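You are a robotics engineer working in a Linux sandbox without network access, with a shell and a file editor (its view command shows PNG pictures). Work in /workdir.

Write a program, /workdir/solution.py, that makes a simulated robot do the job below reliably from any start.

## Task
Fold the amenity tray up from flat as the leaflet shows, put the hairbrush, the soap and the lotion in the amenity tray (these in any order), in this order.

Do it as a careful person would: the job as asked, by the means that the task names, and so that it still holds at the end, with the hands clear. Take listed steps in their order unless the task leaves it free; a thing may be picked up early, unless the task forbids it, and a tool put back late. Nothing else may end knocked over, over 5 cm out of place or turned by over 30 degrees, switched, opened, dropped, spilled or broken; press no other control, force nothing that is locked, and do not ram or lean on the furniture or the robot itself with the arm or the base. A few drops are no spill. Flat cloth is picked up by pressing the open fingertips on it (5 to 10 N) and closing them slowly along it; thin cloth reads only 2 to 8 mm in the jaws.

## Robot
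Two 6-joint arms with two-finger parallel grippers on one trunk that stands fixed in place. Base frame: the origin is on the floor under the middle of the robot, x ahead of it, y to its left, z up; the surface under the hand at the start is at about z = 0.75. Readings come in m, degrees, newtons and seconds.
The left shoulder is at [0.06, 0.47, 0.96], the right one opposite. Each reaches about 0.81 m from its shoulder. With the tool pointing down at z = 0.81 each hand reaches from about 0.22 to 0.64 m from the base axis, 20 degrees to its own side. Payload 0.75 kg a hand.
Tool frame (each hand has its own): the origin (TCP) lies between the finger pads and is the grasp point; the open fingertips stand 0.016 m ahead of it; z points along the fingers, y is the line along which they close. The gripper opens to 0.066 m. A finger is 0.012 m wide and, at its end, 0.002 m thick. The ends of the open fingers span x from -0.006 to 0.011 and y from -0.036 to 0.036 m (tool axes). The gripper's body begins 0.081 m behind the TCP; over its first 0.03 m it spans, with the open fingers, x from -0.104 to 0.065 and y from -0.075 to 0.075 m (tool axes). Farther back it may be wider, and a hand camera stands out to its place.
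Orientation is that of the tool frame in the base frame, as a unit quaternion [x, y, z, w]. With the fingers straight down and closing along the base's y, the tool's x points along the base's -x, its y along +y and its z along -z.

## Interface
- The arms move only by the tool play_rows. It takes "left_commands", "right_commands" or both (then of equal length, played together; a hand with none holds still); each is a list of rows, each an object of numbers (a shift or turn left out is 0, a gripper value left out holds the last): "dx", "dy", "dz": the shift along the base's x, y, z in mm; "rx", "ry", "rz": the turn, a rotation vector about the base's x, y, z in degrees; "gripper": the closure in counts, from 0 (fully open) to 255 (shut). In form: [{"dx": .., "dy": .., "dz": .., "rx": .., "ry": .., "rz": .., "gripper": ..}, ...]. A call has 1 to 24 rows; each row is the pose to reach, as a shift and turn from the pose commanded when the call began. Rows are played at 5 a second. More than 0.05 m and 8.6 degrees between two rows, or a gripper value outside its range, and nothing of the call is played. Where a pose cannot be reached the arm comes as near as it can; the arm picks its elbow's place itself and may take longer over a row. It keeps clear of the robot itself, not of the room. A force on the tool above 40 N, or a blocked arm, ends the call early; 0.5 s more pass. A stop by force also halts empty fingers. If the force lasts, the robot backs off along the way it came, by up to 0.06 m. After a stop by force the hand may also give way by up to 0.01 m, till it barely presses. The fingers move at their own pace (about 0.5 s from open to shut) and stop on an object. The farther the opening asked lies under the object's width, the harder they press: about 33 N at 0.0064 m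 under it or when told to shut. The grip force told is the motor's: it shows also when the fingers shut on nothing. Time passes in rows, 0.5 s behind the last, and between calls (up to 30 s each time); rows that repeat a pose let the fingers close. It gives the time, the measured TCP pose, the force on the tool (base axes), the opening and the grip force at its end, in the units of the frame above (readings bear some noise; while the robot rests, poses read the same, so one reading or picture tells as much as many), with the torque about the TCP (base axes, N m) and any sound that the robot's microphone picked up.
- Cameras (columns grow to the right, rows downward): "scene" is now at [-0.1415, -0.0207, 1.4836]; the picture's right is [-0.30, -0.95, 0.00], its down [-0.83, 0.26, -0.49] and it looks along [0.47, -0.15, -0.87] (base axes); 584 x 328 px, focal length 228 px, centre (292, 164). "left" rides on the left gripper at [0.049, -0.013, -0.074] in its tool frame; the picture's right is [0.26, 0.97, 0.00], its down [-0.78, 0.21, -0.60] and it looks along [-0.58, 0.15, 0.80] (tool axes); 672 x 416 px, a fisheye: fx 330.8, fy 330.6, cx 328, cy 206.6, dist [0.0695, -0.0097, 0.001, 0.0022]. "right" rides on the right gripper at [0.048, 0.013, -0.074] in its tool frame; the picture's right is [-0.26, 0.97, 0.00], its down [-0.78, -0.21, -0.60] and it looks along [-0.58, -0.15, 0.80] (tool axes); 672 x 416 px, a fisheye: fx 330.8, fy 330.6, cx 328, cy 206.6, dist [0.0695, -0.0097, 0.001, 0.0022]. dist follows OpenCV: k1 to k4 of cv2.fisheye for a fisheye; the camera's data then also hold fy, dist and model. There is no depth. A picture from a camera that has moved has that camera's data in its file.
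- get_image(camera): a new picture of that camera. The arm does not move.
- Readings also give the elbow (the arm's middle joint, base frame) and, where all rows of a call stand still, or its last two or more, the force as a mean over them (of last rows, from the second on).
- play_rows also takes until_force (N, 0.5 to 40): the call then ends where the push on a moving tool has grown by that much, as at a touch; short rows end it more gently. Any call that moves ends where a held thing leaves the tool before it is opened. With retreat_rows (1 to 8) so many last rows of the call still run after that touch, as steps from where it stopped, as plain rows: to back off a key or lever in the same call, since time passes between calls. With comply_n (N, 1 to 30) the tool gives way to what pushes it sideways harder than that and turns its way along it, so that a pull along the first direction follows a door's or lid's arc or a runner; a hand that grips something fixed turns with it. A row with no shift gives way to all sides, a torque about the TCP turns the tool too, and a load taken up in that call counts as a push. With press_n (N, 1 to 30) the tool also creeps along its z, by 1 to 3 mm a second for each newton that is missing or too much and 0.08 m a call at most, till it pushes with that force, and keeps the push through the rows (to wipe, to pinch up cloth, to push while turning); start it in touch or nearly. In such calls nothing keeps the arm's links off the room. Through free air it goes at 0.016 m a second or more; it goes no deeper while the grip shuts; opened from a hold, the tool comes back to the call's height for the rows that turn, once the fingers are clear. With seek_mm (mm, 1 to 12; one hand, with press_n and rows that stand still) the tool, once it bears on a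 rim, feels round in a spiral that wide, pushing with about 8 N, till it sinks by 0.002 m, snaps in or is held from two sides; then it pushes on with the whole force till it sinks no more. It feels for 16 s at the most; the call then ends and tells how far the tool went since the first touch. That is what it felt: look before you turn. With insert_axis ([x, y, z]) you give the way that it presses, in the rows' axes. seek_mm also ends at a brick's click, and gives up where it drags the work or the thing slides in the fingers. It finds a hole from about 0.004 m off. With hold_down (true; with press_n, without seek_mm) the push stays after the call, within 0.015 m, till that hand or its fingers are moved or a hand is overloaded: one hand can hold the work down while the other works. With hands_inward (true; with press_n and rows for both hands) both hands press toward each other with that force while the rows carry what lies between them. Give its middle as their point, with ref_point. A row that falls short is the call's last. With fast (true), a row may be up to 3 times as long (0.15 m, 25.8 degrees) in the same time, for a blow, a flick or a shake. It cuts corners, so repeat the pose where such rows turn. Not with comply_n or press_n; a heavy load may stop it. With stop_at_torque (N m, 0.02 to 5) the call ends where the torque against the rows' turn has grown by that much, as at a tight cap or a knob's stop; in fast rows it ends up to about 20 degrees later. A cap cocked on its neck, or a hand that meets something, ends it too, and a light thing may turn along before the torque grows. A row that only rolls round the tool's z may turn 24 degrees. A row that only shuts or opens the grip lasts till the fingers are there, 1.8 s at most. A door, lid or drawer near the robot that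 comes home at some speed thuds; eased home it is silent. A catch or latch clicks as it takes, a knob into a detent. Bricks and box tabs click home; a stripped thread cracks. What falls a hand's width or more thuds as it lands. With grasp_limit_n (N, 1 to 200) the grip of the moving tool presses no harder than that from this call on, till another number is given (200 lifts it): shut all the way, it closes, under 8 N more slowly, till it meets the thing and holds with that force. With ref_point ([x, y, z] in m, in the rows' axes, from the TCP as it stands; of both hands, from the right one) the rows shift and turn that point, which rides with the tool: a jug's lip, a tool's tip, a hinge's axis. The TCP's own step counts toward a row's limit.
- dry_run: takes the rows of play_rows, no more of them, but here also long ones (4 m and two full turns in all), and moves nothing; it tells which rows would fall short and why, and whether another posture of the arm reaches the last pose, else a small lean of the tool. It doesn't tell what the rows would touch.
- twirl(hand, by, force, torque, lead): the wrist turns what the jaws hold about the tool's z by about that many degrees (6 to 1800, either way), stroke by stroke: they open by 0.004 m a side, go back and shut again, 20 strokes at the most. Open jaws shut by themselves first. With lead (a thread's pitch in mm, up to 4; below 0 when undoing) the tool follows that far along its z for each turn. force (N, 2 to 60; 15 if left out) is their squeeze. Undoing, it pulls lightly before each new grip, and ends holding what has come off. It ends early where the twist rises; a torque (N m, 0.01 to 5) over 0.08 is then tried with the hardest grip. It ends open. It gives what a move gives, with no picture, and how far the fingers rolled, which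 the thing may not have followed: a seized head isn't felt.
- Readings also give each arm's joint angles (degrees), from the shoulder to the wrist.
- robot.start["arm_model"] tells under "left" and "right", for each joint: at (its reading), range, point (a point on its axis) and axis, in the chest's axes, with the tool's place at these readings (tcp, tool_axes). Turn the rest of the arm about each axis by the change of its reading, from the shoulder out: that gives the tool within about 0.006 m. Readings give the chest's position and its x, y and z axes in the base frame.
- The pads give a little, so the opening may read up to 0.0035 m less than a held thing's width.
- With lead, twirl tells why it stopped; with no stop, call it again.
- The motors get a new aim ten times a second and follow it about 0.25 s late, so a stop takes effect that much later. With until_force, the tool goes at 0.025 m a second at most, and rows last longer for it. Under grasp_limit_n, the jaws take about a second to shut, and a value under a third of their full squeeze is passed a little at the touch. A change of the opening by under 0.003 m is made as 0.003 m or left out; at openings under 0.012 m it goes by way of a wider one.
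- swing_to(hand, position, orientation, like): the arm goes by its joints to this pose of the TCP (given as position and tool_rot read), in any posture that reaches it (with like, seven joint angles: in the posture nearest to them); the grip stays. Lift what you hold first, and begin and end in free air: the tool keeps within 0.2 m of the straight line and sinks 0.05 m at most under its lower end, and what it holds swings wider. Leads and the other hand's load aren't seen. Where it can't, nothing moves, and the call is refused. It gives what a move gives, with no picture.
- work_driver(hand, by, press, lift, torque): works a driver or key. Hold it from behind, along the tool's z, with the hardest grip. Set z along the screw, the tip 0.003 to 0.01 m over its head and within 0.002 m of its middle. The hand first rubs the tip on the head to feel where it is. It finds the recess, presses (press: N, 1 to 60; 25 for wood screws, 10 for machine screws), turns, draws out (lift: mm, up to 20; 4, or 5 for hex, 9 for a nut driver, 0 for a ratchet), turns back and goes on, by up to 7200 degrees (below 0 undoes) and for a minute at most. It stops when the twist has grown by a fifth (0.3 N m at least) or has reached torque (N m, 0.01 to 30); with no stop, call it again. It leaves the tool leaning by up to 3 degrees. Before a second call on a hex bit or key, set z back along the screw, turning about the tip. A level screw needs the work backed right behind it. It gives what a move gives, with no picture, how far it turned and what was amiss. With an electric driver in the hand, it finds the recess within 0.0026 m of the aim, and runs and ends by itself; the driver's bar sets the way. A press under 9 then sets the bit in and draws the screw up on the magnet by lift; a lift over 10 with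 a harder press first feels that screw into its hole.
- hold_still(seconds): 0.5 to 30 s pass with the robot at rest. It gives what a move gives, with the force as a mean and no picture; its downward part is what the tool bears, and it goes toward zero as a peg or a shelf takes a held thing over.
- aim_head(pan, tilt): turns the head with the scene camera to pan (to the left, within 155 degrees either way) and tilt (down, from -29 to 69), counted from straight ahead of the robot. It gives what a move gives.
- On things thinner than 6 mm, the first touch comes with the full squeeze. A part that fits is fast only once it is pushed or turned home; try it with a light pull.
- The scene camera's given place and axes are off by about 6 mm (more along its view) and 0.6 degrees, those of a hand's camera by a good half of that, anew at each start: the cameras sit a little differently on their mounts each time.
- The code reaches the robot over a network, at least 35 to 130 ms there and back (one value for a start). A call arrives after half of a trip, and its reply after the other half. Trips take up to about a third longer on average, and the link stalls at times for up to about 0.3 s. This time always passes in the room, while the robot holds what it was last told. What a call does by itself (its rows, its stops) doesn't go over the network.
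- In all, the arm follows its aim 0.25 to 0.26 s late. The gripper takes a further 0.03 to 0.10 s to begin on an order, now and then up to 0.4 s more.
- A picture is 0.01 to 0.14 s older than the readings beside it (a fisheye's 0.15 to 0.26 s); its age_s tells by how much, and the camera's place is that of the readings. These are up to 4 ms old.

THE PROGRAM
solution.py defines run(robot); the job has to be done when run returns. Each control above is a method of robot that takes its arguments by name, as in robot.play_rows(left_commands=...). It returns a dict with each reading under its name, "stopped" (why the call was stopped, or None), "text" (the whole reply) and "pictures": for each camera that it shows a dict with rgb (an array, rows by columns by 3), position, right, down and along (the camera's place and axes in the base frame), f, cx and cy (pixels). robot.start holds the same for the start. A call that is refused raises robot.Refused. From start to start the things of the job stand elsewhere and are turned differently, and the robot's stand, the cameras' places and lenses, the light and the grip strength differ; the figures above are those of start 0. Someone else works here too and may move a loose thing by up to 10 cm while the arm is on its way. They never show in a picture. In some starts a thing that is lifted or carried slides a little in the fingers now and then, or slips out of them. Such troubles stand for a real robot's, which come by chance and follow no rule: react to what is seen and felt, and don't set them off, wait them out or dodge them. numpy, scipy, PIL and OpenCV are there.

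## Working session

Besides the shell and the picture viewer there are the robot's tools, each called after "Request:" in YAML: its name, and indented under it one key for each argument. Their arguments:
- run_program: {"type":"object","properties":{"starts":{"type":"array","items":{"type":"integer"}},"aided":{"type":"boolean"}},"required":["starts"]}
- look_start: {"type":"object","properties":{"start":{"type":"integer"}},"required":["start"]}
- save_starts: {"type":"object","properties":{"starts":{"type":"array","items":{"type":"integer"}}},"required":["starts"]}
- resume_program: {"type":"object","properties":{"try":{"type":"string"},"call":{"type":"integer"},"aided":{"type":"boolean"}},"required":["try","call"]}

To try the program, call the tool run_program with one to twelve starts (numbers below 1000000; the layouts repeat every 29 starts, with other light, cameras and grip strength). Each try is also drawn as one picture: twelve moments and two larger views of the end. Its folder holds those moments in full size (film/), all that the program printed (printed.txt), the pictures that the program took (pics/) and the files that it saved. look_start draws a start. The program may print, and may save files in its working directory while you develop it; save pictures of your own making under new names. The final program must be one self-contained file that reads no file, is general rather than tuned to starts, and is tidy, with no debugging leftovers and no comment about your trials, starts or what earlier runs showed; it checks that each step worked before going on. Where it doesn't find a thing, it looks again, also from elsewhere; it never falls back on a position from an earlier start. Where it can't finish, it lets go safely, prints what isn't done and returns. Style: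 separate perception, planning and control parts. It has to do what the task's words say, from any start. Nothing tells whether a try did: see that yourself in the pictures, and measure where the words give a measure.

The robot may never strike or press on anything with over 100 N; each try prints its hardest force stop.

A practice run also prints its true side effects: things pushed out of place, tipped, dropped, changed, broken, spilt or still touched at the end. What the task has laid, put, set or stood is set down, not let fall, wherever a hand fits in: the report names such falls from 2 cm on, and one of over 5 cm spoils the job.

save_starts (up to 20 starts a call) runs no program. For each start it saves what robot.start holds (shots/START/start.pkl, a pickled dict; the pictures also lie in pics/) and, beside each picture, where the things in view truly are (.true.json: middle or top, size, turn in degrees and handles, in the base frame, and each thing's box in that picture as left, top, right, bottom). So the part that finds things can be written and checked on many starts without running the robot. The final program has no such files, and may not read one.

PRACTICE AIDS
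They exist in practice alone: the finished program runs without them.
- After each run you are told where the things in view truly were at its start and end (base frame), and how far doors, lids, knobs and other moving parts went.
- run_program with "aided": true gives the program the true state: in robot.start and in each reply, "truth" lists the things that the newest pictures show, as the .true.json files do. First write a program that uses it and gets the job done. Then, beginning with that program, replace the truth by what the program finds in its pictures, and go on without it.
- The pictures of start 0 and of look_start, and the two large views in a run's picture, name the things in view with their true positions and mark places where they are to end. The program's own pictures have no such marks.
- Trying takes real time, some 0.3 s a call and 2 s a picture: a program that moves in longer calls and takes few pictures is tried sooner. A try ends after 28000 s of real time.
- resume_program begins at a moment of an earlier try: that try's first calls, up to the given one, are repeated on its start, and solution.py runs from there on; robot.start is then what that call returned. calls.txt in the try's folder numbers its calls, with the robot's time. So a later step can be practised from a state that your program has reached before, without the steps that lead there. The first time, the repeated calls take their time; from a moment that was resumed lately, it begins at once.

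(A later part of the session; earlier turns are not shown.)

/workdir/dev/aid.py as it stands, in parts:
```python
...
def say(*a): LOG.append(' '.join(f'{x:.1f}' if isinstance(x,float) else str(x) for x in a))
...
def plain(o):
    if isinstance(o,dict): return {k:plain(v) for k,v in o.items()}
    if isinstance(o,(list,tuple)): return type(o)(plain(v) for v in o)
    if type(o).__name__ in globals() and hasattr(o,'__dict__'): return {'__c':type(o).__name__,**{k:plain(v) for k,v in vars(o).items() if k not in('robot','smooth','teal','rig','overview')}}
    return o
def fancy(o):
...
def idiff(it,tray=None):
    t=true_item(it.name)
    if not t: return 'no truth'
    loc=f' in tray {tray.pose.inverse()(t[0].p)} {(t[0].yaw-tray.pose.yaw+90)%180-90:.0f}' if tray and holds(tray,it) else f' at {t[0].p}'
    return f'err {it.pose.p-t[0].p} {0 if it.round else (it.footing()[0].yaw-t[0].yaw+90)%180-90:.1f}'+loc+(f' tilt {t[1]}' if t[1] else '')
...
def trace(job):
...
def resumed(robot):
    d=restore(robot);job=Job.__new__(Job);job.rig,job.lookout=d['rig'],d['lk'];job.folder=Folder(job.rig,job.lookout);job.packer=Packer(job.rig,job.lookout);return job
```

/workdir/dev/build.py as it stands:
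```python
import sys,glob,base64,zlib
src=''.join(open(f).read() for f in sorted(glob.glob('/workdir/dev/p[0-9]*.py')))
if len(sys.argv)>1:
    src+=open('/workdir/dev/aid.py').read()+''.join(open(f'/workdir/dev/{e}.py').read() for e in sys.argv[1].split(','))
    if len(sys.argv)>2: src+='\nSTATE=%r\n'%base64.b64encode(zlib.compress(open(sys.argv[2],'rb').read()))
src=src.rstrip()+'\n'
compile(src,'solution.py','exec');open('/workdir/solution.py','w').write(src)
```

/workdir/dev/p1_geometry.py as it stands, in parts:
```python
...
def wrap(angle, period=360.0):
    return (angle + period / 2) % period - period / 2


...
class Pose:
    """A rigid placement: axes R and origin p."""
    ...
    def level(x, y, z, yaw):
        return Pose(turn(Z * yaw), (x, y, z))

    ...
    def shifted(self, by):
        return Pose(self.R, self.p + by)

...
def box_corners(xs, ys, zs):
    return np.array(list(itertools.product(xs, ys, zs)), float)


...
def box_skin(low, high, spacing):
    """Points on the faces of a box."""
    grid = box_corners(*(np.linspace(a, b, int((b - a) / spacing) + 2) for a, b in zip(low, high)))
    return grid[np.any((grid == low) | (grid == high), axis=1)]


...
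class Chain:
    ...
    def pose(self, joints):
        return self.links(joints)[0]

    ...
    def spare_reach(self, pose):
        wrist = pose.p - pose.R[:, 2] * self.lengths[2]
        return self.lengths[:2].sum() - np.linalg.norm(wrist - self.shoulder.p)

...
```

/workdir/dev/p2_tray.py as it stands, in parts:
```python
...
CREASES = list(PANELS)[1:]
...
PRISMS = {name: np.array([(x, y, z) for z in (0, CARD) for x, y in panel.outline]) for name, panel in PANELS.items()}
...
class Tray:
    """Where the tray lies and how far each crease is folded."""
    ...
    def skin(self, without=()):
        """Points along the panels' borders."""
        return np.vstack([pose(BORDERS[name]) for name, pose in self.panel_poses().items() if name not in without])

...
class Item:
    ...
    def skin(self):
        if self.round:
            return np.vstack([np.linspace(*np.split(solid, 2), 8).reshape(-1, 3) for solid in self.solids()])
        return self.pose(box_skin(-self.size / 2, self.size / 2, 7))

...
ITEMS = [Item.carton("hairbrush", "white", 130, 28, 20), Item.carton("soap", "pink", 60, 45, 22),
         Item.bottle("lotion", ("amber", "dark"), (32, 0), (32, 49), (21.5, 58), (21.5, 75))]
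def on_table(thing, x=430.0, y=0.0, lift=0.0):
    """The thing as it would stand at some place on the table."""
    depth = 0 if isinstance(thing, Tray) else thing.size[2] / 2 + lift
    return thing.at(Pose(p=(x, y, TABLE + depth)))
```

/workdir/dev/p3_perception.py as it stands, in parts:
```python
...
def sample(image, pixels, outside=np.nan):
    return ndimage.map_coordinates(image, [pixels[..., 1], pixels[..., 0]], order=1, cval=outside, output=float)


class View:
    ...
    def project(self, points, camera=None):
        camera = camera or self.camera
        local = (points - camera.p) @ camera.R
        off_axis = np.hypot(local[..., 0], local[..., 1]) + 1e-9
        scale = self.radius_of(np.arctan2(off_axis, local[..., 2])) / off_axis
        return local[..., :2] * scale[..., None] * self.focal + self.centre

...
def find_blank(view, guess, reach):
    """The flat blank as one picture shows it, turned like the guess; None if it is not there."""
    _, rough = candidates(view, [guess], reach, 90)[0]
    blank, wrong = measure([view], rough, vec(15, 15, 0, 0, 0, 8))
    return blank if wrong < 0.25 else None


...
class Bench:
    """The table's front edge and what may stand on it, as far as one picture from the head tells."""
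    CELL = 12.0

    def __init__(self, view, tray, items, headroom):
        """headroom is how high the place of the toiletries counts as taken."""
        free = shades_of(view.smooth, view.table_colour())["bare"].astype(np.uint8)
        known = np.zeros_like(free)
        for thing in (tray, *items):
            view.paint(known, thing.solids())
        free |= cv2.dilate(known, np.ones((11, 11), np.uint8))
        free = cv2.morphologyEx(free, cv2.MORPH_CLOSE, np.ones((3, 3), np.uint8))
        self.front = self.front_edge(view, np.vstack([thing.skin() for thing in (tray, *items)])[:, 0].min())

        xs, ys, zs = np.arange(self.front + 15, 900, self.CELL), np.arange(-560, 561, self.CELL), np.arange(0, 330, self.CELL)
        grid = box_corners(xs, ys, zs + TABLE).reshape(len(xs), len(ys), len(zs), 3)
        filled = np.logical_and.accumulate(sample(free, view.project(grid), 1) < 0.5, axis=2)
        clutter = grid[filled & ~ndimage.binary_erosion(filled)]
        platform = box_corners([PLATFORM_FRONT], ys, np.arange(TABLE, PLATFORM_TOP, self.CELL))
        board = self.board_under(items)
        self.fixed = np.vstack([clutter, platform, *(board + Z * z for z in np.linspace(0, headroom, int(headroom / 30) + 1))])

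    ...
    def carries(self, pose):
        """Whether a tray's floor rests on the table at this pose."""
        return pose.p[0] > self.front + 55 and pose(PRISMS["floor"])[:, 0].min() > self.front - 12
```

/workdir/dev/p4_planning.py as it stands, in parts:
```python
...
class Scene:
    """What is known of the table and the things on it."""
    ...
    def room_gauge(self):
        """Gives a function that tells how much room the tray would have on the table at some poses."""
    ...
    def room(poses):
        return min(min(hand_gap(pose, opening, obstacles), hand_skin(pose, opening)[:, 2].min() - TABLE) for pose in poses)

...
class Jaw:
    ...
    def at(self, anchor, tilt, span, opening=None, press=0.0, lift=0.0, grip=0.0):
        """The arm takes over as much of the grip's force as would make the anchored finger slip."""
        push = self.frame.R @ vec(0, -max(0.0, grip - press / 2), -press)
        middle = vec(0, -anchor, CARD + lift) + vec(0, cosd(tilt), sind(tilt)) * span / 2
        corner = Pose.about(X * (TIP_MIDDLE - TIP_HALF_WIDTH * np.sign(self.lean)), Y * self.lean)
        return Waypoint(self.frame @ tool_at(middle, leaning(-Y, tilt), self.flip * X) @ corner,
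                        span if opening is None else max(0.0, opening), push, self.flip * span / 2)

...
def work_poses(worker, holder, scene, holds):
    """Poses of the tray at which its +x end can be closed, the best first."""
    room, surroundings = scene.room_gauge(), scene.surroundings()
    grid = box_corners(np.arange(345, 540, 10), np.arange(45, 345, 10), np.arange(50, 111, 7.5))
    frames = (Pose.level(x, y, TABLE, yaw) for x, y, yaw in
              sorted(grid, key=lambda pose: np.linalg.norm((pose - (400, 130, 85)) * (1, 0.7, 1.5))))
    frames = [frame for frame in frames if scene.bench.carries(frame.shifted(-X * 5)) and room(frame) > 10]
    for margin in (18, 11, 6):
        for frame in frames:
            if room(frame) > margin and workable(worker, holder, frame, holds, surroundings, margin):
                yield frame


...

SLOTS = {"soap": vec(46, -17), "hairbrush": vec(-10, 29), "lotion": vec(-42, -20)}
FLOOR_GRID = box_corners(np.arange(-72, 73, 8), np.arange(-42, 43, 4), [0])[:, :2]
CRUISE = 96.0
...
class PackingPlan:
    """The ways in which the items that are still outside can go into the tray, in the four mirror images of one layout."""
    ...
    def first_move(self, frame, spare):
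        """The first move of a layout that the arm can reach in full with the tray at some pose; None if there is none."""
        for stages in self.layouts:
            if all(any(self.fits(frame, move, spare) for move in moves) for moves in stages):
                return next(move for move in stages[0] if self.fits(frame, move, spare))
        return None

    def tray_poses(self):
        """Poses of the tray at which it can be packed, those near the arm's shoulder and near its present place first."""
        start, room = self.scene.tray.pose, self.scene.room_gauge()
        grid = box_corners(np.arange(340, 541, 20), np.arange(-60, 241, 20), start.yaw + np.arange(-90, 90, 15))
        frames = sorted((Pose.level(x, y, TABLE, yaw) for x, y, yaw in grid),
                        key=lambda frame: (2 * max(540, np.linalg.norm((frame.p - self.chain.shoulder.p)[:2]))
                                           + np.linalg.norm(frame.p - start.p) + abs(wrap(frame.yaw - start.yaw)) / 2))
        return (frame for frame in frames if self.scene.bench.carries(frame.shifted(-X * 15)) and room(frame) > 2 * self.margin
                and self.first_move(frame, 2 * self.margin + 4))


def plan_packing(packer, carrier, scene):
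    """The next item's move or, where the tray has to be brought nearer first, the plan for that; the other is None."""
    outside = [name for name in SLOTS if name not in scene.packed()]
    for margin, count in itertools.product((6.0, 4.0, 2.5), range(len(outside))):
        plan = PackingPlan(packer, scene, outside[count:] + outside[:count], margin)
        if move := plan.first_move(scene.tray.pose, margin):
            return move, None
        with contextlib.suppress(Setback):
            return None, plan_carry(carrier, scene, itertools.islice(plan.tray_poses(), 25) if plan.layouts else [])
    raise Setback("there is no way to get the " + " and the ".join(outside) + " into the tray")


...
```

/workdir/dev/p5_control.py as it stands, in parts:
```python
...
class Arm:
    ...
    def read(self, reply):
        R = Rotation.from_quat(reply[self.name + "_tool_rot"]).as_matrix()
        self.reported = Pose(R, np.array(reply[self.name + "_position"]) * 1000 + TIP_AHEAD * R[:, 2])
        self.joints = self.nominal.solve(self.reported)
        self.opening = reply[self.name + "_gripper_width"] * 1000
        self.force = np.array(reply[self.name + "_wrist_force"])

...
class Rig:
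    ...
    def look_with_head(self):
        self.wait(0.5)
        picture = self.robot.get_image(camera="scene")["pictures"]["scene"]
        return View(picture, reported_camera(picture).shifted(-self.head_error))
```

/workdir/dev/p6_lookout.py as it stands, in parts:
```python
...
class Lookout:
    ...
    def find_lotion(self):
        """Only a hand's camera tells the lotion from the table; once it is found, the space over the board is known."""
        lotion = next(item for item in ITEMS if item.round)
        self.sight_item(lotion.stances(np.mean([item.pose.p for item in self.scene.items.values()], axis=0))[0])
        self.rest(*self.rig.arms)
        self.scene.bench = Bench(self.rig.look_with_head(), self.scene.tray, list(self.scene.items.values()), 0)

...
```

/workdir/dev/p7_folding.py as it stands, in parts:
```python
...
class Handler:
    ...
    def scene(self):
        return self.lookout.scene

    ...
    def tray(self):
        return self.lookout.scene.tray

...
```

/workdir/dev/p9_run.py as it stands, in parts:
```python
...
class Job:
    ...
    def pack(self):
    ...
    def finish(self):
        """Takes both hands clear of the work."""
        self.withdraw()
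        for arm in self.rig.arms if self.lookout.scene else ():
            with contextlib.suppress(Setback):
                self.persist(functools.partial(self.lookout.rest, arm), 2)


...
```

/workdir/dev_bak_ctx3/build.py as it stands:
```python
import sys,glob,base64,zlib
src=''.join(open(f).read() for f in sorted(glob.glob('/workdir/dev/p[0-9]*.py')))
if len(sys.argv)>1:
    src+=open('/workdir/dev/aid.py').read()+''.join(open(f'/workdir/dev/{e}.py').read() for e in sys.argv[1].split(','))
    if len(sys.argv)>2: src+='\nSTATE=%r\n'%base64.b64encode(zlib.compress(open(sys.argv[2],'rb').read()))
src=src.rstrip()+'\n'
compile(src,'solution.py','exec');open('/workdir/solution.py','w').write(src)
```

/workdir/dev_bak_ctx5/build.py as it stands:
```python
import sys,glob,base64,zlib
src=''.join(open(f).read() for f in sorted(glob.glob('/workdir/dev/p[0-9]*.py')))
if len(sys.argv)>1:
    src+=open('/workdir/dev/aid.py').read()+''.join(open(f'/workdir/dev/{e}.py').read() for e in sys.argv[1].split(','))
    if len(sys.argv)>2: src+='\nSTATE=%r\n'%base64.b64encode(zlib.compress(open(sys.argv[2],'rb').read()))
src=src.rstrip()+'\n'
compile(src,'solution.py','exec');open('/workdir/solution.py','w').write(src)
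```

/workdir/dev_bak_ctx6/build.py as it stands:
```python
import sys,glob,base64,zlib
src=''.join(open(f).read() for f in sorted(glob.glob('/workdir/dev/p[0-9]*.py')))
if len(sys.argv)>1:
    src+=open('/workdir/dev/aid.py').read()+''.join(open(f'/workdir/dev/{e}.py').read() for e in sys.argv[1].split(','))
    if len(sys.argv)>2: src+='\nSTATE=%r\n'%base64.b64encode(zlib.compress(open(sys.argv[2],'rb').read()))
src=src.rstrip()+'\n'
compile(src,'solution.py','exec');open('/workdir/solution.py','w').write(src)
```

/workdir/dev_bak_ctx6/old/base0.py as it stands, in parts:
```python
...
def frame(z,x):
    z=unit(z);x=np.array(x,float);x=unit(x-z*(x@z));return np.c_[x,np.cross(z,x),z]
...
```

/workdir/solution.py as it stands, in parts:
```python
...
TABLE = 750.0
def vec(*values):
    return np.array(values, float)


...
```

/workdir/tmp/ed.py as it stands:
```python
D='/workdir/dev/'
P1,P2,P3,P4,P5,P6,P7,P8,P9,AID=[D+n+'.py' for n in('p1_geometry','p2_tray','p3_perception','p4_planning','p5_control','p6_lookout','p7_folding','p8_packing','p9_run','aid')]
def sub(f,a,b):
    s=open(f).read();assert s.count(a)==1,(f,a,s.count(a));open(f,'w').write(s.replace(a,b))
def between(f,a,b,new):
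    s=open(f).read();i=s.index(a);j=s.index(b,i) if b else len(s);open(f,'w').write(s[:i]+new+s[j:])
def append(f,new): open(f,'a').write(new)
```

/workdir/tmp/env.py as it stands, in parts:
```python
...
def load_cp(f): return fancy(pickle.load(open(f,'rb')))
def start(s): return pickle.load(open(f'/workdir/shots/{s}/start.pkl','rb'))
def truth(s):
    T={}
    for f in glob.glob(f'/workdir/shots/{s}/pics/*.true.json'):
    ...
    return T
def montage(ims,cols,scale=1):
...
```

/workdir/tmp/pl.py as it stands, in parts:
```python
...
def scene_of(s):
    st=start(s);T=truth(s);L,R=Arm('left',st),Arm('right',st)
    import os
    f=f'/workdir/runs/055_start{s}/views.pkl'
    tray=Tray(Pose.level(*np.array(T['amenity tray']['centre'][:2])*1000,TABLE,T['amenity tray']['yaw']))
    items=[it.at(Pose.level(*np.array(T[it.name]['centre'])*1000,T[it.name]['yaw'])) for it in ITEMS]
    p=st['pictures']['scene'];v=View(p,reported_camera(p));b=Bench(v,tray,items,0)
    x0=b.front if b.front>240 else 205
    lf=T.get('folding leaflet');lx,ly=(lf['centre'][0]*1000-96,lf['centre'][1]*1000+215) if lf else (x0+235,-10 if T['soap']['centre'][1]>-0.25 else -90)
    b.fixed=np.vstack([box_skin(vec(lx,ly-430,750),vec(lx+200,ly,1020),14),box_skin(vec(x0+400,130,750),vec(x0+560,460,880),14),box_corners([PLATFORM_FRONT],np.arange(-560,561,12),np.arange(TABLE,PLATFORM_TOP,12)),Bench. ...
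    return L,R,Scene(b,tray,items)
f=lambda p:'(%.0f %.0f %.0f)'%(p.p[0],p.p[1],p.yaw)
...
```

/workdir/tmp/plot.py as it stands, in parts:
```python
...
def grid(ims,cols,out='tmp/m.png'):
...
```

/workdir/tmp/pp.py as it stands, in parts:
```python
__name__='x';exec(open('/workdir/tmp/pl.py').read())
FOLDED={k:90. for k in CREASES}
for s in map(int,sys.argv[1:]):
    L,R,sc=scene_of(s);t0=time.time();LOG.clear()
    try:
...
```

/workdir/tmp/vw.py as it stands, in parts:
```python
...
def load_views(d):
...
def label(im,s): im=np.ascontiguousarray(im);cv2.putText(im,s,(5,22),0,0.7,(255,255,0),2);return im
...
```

View /workdir/tmp/m.png

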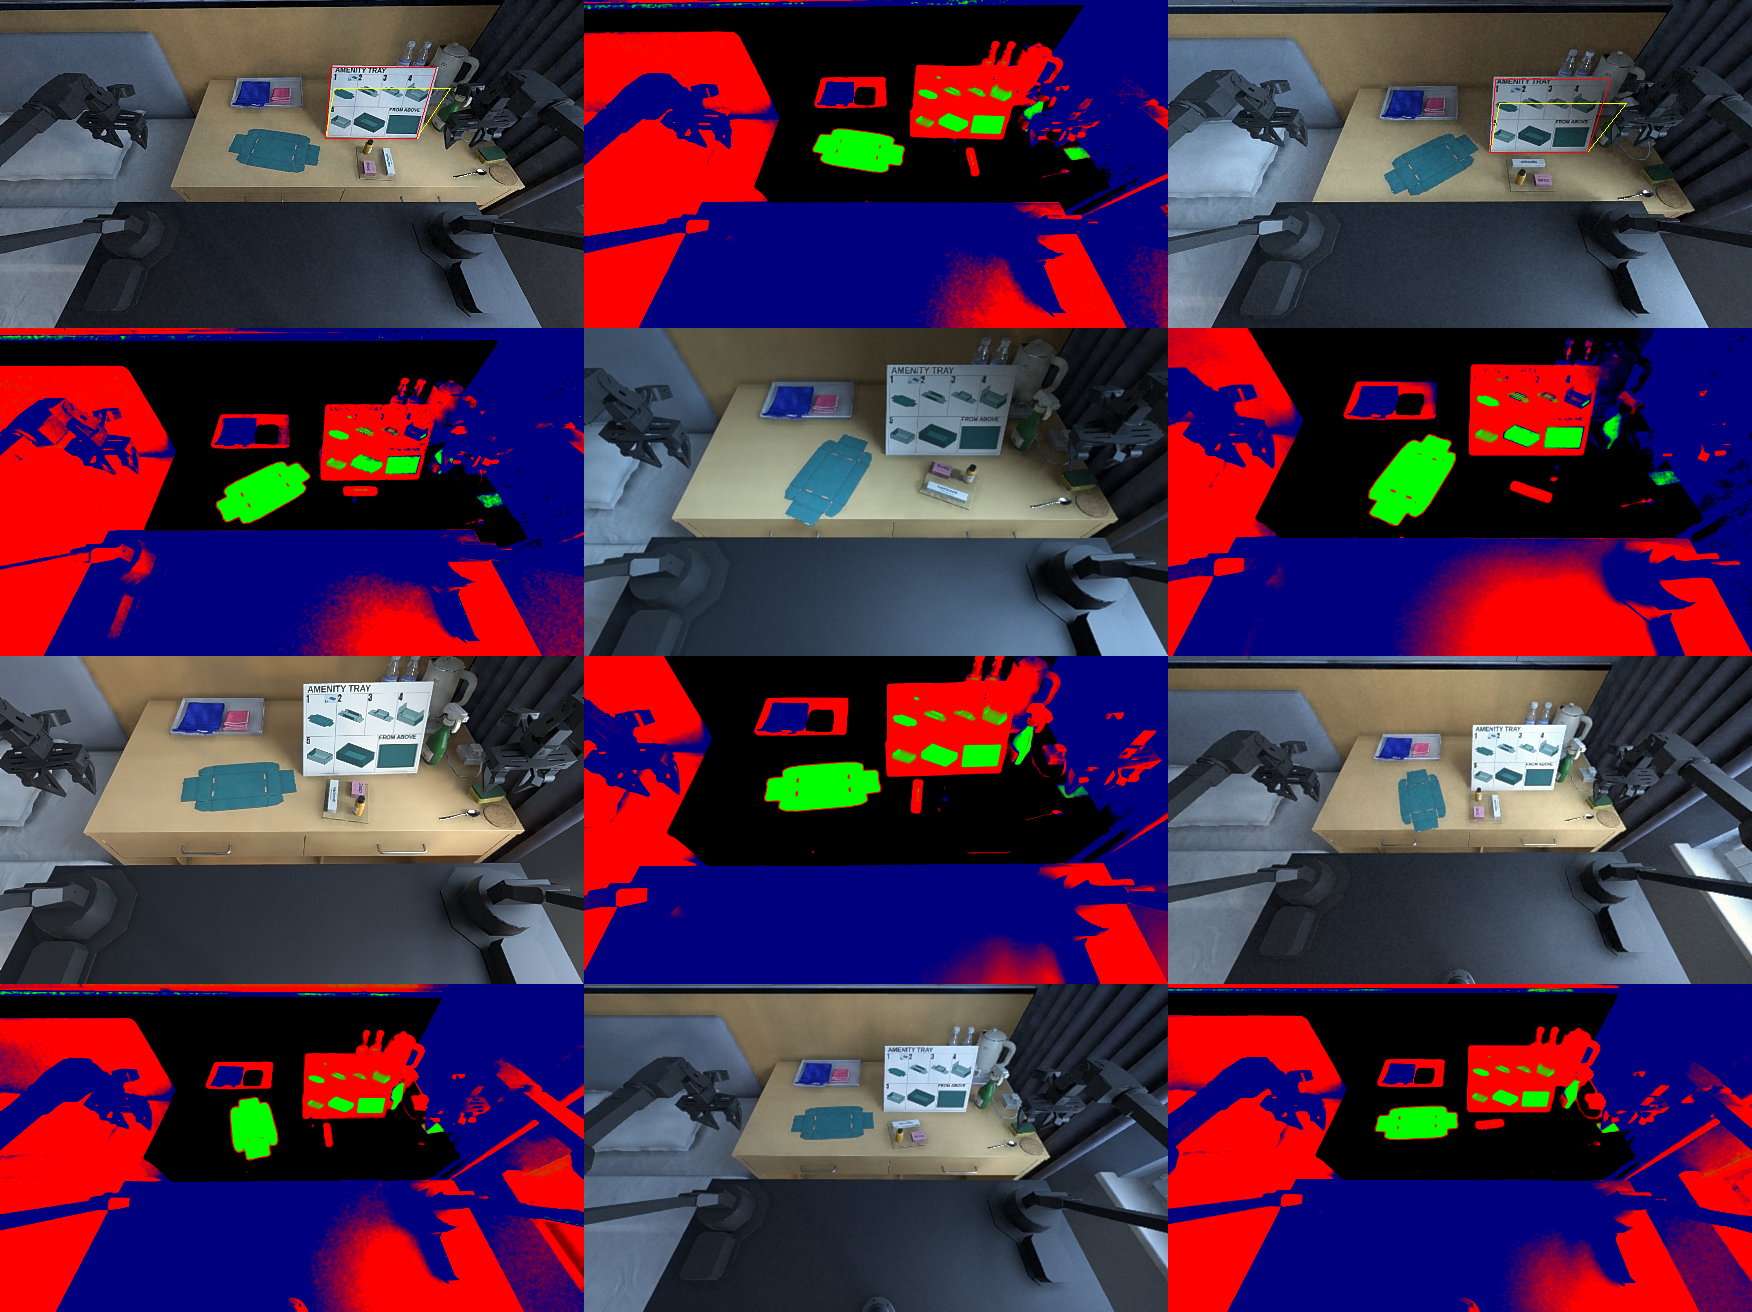

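```bash
cd /workdir; cat > tmp/e.py <<'E'
exec(open('/workdir/tmp/ed.py').read())
sub(P3,'''        filled = np.logical_and.accumulate(sample(free, view.project(grid), 1) < 0.5, axis=2)
''','''        broad = ndimage.binary_opening(sample(free, view.project(grid[:, :, 0]), 1) < 0.5, np.ones((8, 28)))
        grid[ndimage.binary_dilation(broad, iterations=2), :, 0] += zs * self.LEAFLET_SLOPE
        filled = np.logical_and.accumulate(sample(free, view.project(grid), 1) < 0.5, axis=2)
''')
sub(P3,'''    """The table's front edge and what may stand on it, as far as one picture from the head tells."""
    CELL = 12.0
''','''    """The table's front edge and what may stand on it, as far as one picture from the head tells.

    Things count as upright, but for the broad leaflet, which is propped up and leans back.
    """
    CELL, LEAFLET_SLOPE = 12.0, 0.44
''')
sub(P4,'SLOTS = {"soap": vec(46, -17), "hairbrush": vec(-10, 29), "lotion": vec(-42, -20)}','SLOTS = {"hairbrush": vec(-8, 31), "soap": vec(38, -21), "lotion": vec(-40, -19)}')
sub(P4,'FLOOR_GRID = box_corners(np.arange(-72, 73, 8), np.arange(-42, 43, 4), [0])[:, :2]','FLOOR_GRID = box_corners(np.arange(-70, 71, 10), np.arange(-40, 41, 5), [0])[:, :2]')
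sub('/workdir/tmp/pl.py',"box_skin(vec(lx,ly-430,750),vec(lx+200,ly,1020),14),","(lambda P:P+X*(P[:,2:]-750)*0.44)(box_skin(vec(lx-6,ly-430,750),vec(lx+100,ly,1020),14)),")
E
python3 tmp/e.py
cat > tmp/g3.py <<'E'
__name__='x';exec(open('/workdir/tmp/vw.py').read())
ims=[];SC={}
for s in (1,2,3,9,13,18,21,25):
    V,F=load_views(f'runs/076_start{s}');hv=[v for v in V.values() if v.cam=='scene'];v=hv[1]
    cp=load_cp(sorted(glob.glob(f'runs/076_start{s}/cp*.pkl'),key=lambda f:int(f.split('cp')[-1][:-4]))[0]);sc=cp['lk'].scene
    T=truth(s);items=[it.at(cp['G']@Pose.level(*np.array(T[it.name]['centre'])*1000,T[it.name]['yaw'])) for it in ITEMS]
    tr=find_blank(v,on_table(Tray(Pose()),y=100),520);b=Bench(v,tr,items,0);SC[s]=plain(Scene(b,tr,items))
    im=np.zeros((380,580,3),np.uint8)
    for p in b.fixed[np.argsort(b.fixed[:,2])]:
        if p[2]<TABLE+170: cv2.circle(im,(int((570-p[1])/2),int((930-p[0])/2)),2,(int((p[2]-TABLE)*1.5),90,int(255-(p[2]-TABLE)*1.5)),-1)
    for t in (tr,*items):
        for p in t.skin(): cv2.circle(im,(int((570-p[1])/2),int((930-p[0])/2)),1,(0,255,0),-1)
    ims.append(label(im,str(s)))
pickle.dump(SC,open('tmp/scenes.pkl','wb'))
montage(ims,4,0.7)
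E
python3 tmp/g3.py; (timeout 500 python3 tmp/pp.py 2 22 0 > tmp/a.txt 2>&1 &  timeout 500 python3 tmp/pp.py 21 25 18 >tmp/b.txt 2>&1; wait); cat tmp/a.txt tmp/b.txt
```

```text
2 x0 217 (375 115 72) brush (379 -281 90) > (340 0 72) |h -8,31 l0/18 g9 h88 t18 |s 38,-21 l0/9 g14 h96 t9 |l -40,-19 l0/0 g14 h64 t0 18s
22 x0 216 (375 115 72) brush (303 -313 -116) > (340 0 72) |h -8,31 l0/18 g9 h72 t18 |s 38,-21 l0/9 g14 h64 t9 |l -40,-19 l0/0 g14 h64 t0 10s
0 x0 292 (395 125 72) brush (452 -265 112) > (380 -40 88) |h -8,31 l0/18 g9 h88 t18 |s 38,-21 l0/0 g7 h96 t0 |l -40,-19 l0/0 g14 h64 t0 15s
21 x0 330 (415 135 72) brush (401 -139 -56) FAIL there is no way to get the hairbrush and the soap and the lotion into the tray 35s
25 x0 318 (405 125 72) brush (422 -109 -119) > (440 60 12) |h 8,31 l24/30 g5 h64 t30 |l 40,-19 l35/35 g9 h64 t35 |s -38,-21 l12/12 g5 h64 t12 56s
18 x0 347 (435 125 72) brush (500 -133 98) > (440 60 102) |h 8,-31 l24/30 g5 h64 t30 |s -38,21 l12/12 g5 h96 t12 |l 10,10 l24/24 g14 h64 t24 57s
```

View /workdir/tmp/m.png

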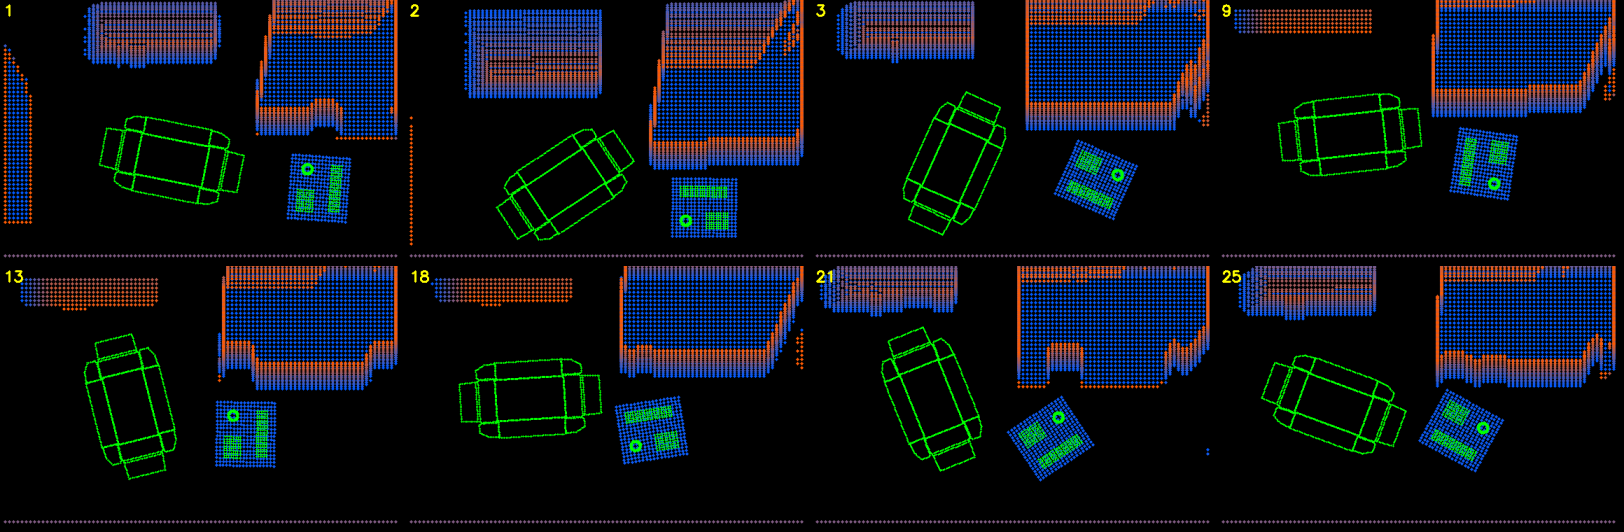

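```bash
cd /workdir; cat > tmp/e.py <<'E'
exec(open('/workdir/tmp/ed.py').read())
sub(P3,'''        free |= cv2.dilate(known, np.ones((11, 11), np.uint8))
        free = cv2.morphologyEx(free, cv2.MORPH_CLOSE, np.ones((3, 3), np.uint8))
''','''        known = cv2.dilate(known, np.ones((11, 11), np.uint8))
        free = cv2.morphologyEx(free | known, cv2.MORPH_CLOSE, np.ones((3, 3), np.uint8))
        free &= 1 - (known & cv2.morphologyEx(1 - free, cv2.MORPH_CLOSE, np.ones((1, 61), np.uint8)))
''')
E
python3 tmp/e.py; python3 tmp/g3.py
cat > tmp/g4.py <<'E'
__name__='x';exec(open('/workdir/tmp/pl.py').read())
FOLDED={k:90. for k in CREASES}
s=int(sys.argv[1]);L,R,sc=scene_of(s);sc=fancy(pickle.load(open('tmp/scenes.pkl','rb'))[s])
sc.tray=Tray(Pose.level(415,135,750,72),FOLDED);room=sc.room_gauge();print(sc.bench.front)
for margin in (6,4,2.5):
    t0=time.time();plan=PackingPlan(R.chain,sc,list(SLOTS),margin)
    print(margin,'%.0fs'%(time.time()-t0),[[(len(m),m and tuple(m[0].stowed.pose.p[:2].round())) for m in st] for st in plan.layouts])
    fr=[Pose.level(x,y,750,a) for x,y,a in box_corners(np.arange(340,541,20),np.arange(-60,241,20),np.arange(0,180,15))]
    fr=[p for p in fr if sc.bench.carries(p.shifted(-X*15)) and room(p)>2*margin];fr.sort(key=lambda p:np.linalg.norm((p.p-R.chain.shoulder.p)[:2]))
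    for p in fr[:8]: print(f(p),'%.0f'%np.linalg.norm((p.p-R.chain.shoulder.p)[:2]),[[int(max([R.chain.spare_reach(p@m.put.pose) for m in ms],default=-99)) for ms in st] for st in plan.layouts])
    print([f(p) for p in itertools.islice(plan.tray_poses(),4)])
E
python3 tmp/g4.py 21
```

```text
329.2532380224566
6 1s [[(8, (np.float64(-8.0), np.float64(31.0))), (18, (np.float64(38.0), np.float64(-21.0))), (92, (np.float64(-40.0), np.float64(-19.0)))], [(8, (np.float64(-8.0), np.float64(-31.0))), (18, (np.float64(38.0), np.float64(21.0))), (92, (np.float64(-40.0), np.float64(19.0)))], [(8, (np.float64(8.0), np.float64(31.0))), (18, (np.float64(-38.0), np.float64(-21.0))), (92, (np.float64(40.0), np.float64(-19.0)))], [(8, (np.float64(8.0), np.float64(-31.0))), (18, (np.float64(-38.0), np.float64(21.0))), (92, (np.float64(40.0), np.float64(19.0)))]]
(440 80 0) 669 [[0, -14, 96], [-64, -23, 69], [-9, 10, 53], [-72, -38, 23]]
(460 80 0) 680 [[-11, -26, 84], [-74, -34, 58], [-20, -1, 40], [-82, -50, 11]]
(460 80 165) 680 [[-96, -47, 18], [-25, -2, 53], [-91, -38, 43], [-20, -17, 75]]
(400 120 90) 681 [[-47, -35, 75], [-8, -35, 74], [-61, -52, 6], [-22, -12, 19]]
(440 100 0) 685 [[-17, -30, 79], [-82, -39, 52], [-26, -6, 38], [-90, -55, 7]]
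(420 120 90) 691 [[-59, -45, 63], [-18, -45, 62], [-72, -63, -3], [-31, -21, 10]]
(420 120 105) 691 [[-76, -44, 51], [-20, -43, 73], [-86, -63, -5], [-30, -14, 19]]
(480 80 0) 692 [[-23, -39, 73], [-85, -46, 47], [-32, -13, 26], [-93, -62, -1]]
[]
4 1s [[(12, (np.float64(-8.0), np.float64(31.0))), (21, (np.float64(38.0), np.float64(-21.0))), (96, (np.float64(-40.0), np.float64(-19.0)))], [(12, (np.float64(-8.0), np.float64(-31.0))), (21, (np.float64(38.0), np.float64(21.0))), (96, (np.float64(-40.0), np.float64(19.0)))], [(12, (np.float64(8.0), np.float64(31.0))), (21, (np.float64(-38.0), np.float64(-21.0))), (96, (np.float64(40.0), np.float64(-19.0)))], [(12, (np.float64(8.0), np.float64(-31.0))), (21, (np.float64(-38.0), np.float64(21.0))), (96, (np.float64(40.0), np.float64(19.0)))]]
(440 80 0) 669 [[16, -14, 101], [-41, -23, 69], [9, 15, 53], [-48, -19, 23]]
(460 80 0) 680 [[7, -26, 90], [-50, -34, 58], [-1, 3, 40], [-57, -30, 11]]
(460 80 15) 680 [[21, -34, 92], [-24, -33, 66], [9, -2, 30], [-35, -27, 7]]
(460 80 165) 680 [[-80, -36, 18], [-17, 3, 53], [-77, -38, 43], [-13, -17, 80]]
(400 120 90) 681 [[-10, -35, 75], [26, -35, 95], [-23, -28, 6], [12, -9, 24]]
(440 100 0) 685 [[0, -30, 84], [-59, -39, 52], [-8, 0, 38], [-66, -36, 7]]
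(500 60 135) 689 [[-113, -53, 26], [-42, -19, 64], [-113, -53, 17], [-43, -11, 55]]
(500 60 150) 689 [[-106, -50, 13], [-40, -9, 49], [-106, -51, 29], [-38, -22, 66]]
[]
2.5 1s [[(12, (np.float64(-8.0), np.float64(31.0))), (29, (np.float64(38.0), np.float64(-21.0))), (96, (np.float64(-40.0), np.float64(-19.0)))], [(12, (np.float64(-8.0), np.float64(-31.0))), (29, (np.float64(38.0), np.float64(21.0))), (96, (np.float64(-40.0), np.float64(19.0)))], [(12, (np.float64(8.0), np.float64(31.0))), (29, (np.float64(-38.0), np.float64(-21.0))), (96, (np.float64(40.0), np.float64(-19.0)))], [(12, (np.float64(8.0), np.float64(-31.0))), (29, (np.float64(-38.0), np.float64(21.0))), (96, (np.float64(40.0), np.float64(19.0)))]]
(440 80 0) 669 [[16, 6, 101], [-41, 9, 69], [9, 15, 53], [-48, 16, 23]]
(460 80 0) 680 [[7, -5, 90], [-50, -2, 58], [-1, 3, 40], [-57, 4, 11]]
(460 80 15) 680 [[21, -11, 92], [-24, -11, 66], [9, -2, 30], [-35, -1, 7]]
(460 80 150) 680 [[-103, -1, 25], [-34, -2, 63], [-103, -2, 35], [-33, -6, 73]]
(460 80 165) 680 [[-80, 4, 18], [-17, 3, 53], [-77, 0, 43], [-13, -4, 80]]
(400 120 90) 681 [[-10, -19, 75], [26, -18, 95], [-23, -8, 6], [12, -9, 24]]
(440 100 0) 685 [[0, -9, 84], [-59, -7, 52], [-8, 0, 38], [-66, 0, 7]]
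(500 60 135) 689 [[-113, -11, 26], [-42, -14, 64], [-113, -10, 17], [-43, -11, 55]]
[]
```

View /workdir/tmp/m.png

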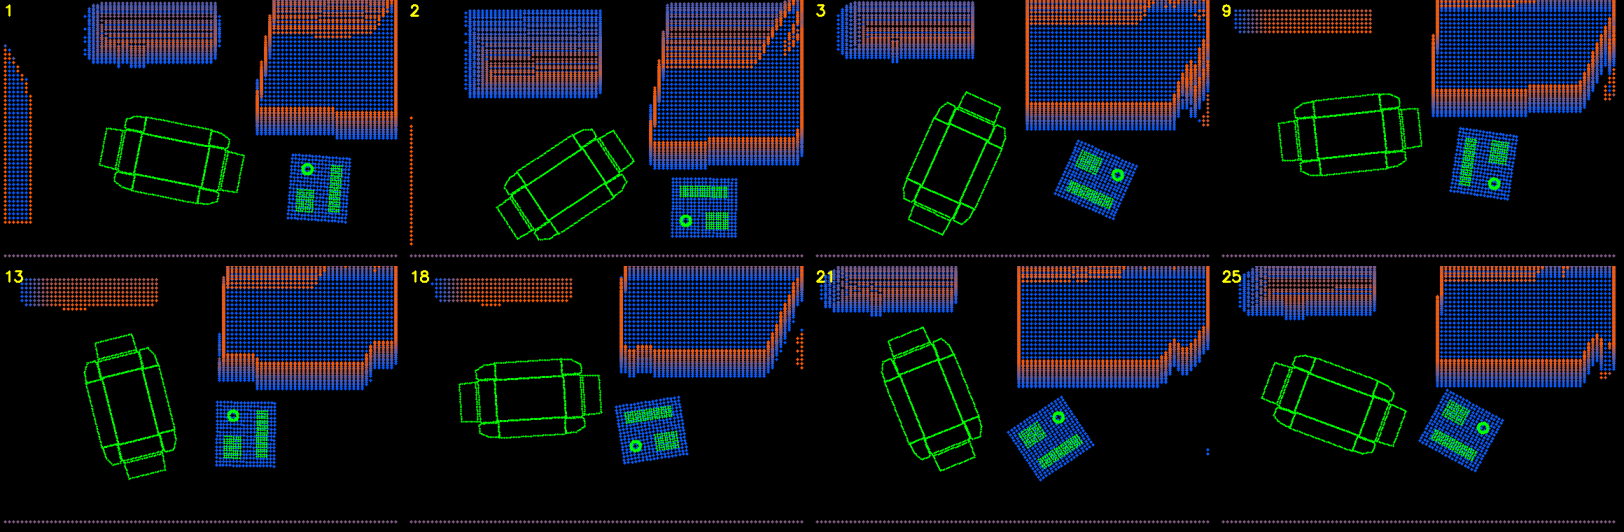

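```bash
cd /workdir; cat > tmp/e.py <<'E'
exec(open('/workdir/tmp/ed.py').read())
between(P3,'    def carries(self, pose):','\n\n\n' if False else 'self.front - 12','''    def overhang(self, pose):
        """How far a tray's floor stands out over the table's edge at this pose."""
        return self.front - pose(PRISMS["floor"])[:, 0].min()

    def carries(self, pose, overhang=12.0):
        return pose.p[0] > self.front + 55 and self.overhang(pose) < ''')
E
cat tmp/ed.py; tail -5 dev/p3_perception.py
```

```text
D='/workdir/dev/'
P1,P2,P3,P4,P5,P6,P7,P8,P9,AID=[D+n+'.py' for n in('p1_geometry','p2_tray','p3_perception','p4_planning','p5_control','p6_lookout','p7_folding','p8_packing','p9_run','aid')]
def sub(f,a,b):
    s=open(f).read();assert s.count(a)==1,(f,a,s.count(a));open(f,'w').write(s.replace(a,b))
def between(f,a,b,new):
    s=open(f).read();i=s.index(a);j=s.index(b,i) if b else len(s);open(f,'w').write(s[:i]+new+s[j:])
def append(f,new): open(f,'a').write(new)

    def carries(self, pose):
        """Whether a tray's floor rests on the table at this pose."""
        return pose.p[0] > self.front + 55 and pose(PRISMS["floor"])[:, 0].min() > self.front - 12
```

```bash
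cd /workdir; cat > tmp/e.py <<'E'
exec(open('/workdir/tmp/ed.py').read())
between(P3,'    def carries(self, pose):',None,'''    def overhang(self, pose):
        """How far a tray's floor stands out over the table's edge at this pose."""
        return self.front - pose(PRISMS["floor"])[:, 0].min()

    def carries(self, pose, inset=55.0, overhang=12.0):
        return pose.p[0] > self.front + inset and self.overhang(pose) < overhang

''')
sub(P4,'scene.bench.carries(frame.shifted(-X * 5))','scene.bench.carries(frame, 60, 7)')
between(P4,'        start, room = self.scene.tray.pose, self.scene.room_gauge()\n        grid = box_corners(np.arange(340, 541, 20)','def plan_packing','''        start, bench, room = self.scene.tray.pose, self.scene.bench, self.scene.room_gauge()

        def distance(frame):
            return np.linalg.norm((frame.p - self.chain.shoulder.p)[:2])

        def cost(frame):
            return (2 * max(540, distance(frame)) + 2 * max(0, bench.overhang(frame) + 10)
                    + np.linalg.norm(frame.p - start.p) / 2 + abs(wrap(frame.yaw - start.yaw)) / 4)

        grid = box_corners(np.arange(340, 541, 12), np.arange(-60, 201, 12), start.yaw + np.arange(-90, 90, 12))
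        frames = (Pose.level(x, y, TABLE, yaw) for x, y, yaw in grid)
        frames = sorted((frame for frame in frames if distance(frame) < 690 and bench.carries(frame, 75, 28)), key=cost)
        return (frame for frame in frames if room(frame) > self.margin + 4 and self.first_move(frame, 2 * self.margin + 4))


''')
sub('/workdir/tmp/pp.py',"L,R,sc=scene_of(s);t0","L,R,sc=scene_of(s);sc=fancy(REAL[s]) if s in REAL else sc;t0")
sub('/workdir/tmp/pp.py',"FOLDED=","REAL=pickle.load(open('/workdir/tmp/scenes.pkl','rb'));FOLDED=")
E
python3 tmp/e.py
cat > dev/e4.py <<'E'
def experiment(robot):
    job=resumed(robot);trace(job);lk=job.lookout;rig=job.rig
    if 'lotion' not in lk.scene.items:
        lk.scene.items={k:next(i for i in ITEMS if i.name==k).at(v.pose) for k,v in lk.scene.items.items()};lk.find_lotion()
    try: job.pack();say('PACKED')
    finally: job.finish();rig.look_with_head();say([(i.name,idiff(i,lk.scene.tray)) for i in lk.scene.items.values()])
E
ls runs/075_start0/cp*; tail -3 runs/075_start0/calls.txt | cut -c1-150; python3 dev/build.py e4 runs/075_start0/cp505.pkl
nohup python3 tmp/pp.py 21 25 18 13 9 1 2 3 > tmp/a.txt 2>&1 &
nohup python3 tmp/pp.py 4 5 6 7 8 10 11 12 14 15 16 17 19 20 23 24 26 27 28 > tmp/b.txt 2>&1 &
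```

```text
runs/075_start0/cp505.pkl
503 1123.0 s play_rows
504 1124.1 s hold_still
505 1124.2 s get_image
```

Request:
resume_program:
  try: "075_start0"
  call: 505
  aided: true

```text
start 0: the program ran to its end; ended at 1524 s after 201 calls; force stops 0; side effects: none; picture: runs/081_start0/film.png
truly, at the start (base frame, m): amenity tray middle [0.47, 0.234, 0.751], turned -136.0 degrees; hairbrush middle [0.452, -0.265, 0.768], turned 112.0 degrees; amenity tray inside top [0.473, 0.231, 0.753], turned -136.0 degrees; soap middle [0.39, -0.333, 0.769], turned 112.0 degrees; lotion middle [0.357, -0.25, 0.795], turned 112.0 degrees; amenity tray right front ear middle [0.327, 0.208, 0.751], turned to 0.0 degrees (shut 90.0, open 0.0); amenity tray right outer wall middle [0.382, 0.148, 0.751], turned to 0.0 degrees (shut 90.0, open 0.0); amenity tray right wall top middle [0.363, 0.129, 0.751], turned to -0.0 degrees (shut 90.0, open 0.0); amenity tray right inner wall middle [0.344, 0.111, 0.751], turned to -0.0 degrees (shut 90.0, open 0.0); amenity tray front wall middle [0.412, 0.293, 0.751], turned to -0.0 degrees (shut 90.0, open 0.0); amenity tray right back ear middle [0.441, 0.091, 0.751], turned to -0.0 degrees (shut 90.0, open 0.0); amenity tray back wall middle [0.528, 0.174, 0.751], turned to -0.0 degrees (shut 90.0, open 0.0); toiletries board middle [0.408, -0.283, 0.754], turned 112.0 degrees; amenity tray left front ear middle [0.499, 0.377, 0.751], turned to -0.0 degrees (shut 90.0, open 0.0); amenity tray left outer wall middle [0.558, 0.319, 0.751], turned to 0.0 degrees (shut 90.0, open 0.0); folding leaflet middle [0.635, -0.217, 0.883], turned -89.0 degrees
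truly, at the end (base frame, m): amenity tray middle [0.367, -0.039, 0.751], turned 73.0 degrees; hairbrush middle [0.339, -0.035, 0.763], turned -101.0 degrees; amenity tray inside top [0.363, -0.038, 0.753], turned 73.0 degrees; soap middle [0.399, -0.007, 0.764], turned -18.0 degrees; lotion middle [0.375, -0.082, 0.79], turned -26.0 degrees; teaspoon middle [0.335, -0.56, 0.757], turned -82.0 degrees; surface spray bottle trigger middle [0.57, -0.545, 0.93], turned to -0.0 degrees (shut 0.0, open 20.0); coaster middle [0.335, -0.695, 0.753], turned -90.0 degrees; toiletries board middle [0.408, -0.283, 0.754], turned 112.0 degrees; sponge middle [0.425, -0.68, 0.766]; surface spray bottle middle [0.6, -0.54, 0.862], turned 10.0 degrees; amenity tray left wall top middle [0.339, -0.13, 0.8], turned to 90.0 degrees (shut 90.0, open 0.0); amenity tray left outer wall middle [0.338, -0.133, 0.776], turned to 89.4 degrees (shut 90.0, open 0.0); amenity tray left inner wall middle [0.34, -0.126, 0.776], turned to 89.1 degrees (shut 90.0, open 0.0); amenity tray left back ear middle [0.307, -0.12, 0.774], turned to 89.5 degrees (shut 90.0, open 0.0)
truly, parts that move: amenity tray right front ear turns from 90 (shut) to 0 (open) degrees: 0 at the start, -48.4 to 145.2 on the way, 89.5 at the end; amenity tray right outer wall turns from 90 (shut) to 0 (open) degrees: 0 at the start, -0.1 to 90.5 on the way, 89.4 at the end; amenity tray right wall top turns from 90 (shut) to 0 (open) degrees: -0 at the start, -0 to 99.2 on the way, 90.8 at the end; amenity tray right inner wall turns from 90 (shut) to 0 (open) degrees: -0 at the start, -0 to 110.1 on the way, 88.4 at the end; amenity tray front wall turns from 90 (shut) to 0 (open) degrees: -0 at the start, -0 to 151.2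 on the way, 89.4 at the end; amenity tray right back ear turns from 90 (shut) to 0 (open) degrees: -0 at the start, -17.3 to 139 on the way, 89.5 at the end; amenity tray back wall turns from 90 (shut) to 0 (open) degrees: -0 at the start, -0 to 144.3 on the way, 89.8 at the end; amenity tray left front ear turns from 90 (shut) to 0 (open) degrees: -0 at the start, -48.4 to 137.9 on the way, 89.5 at the end
```

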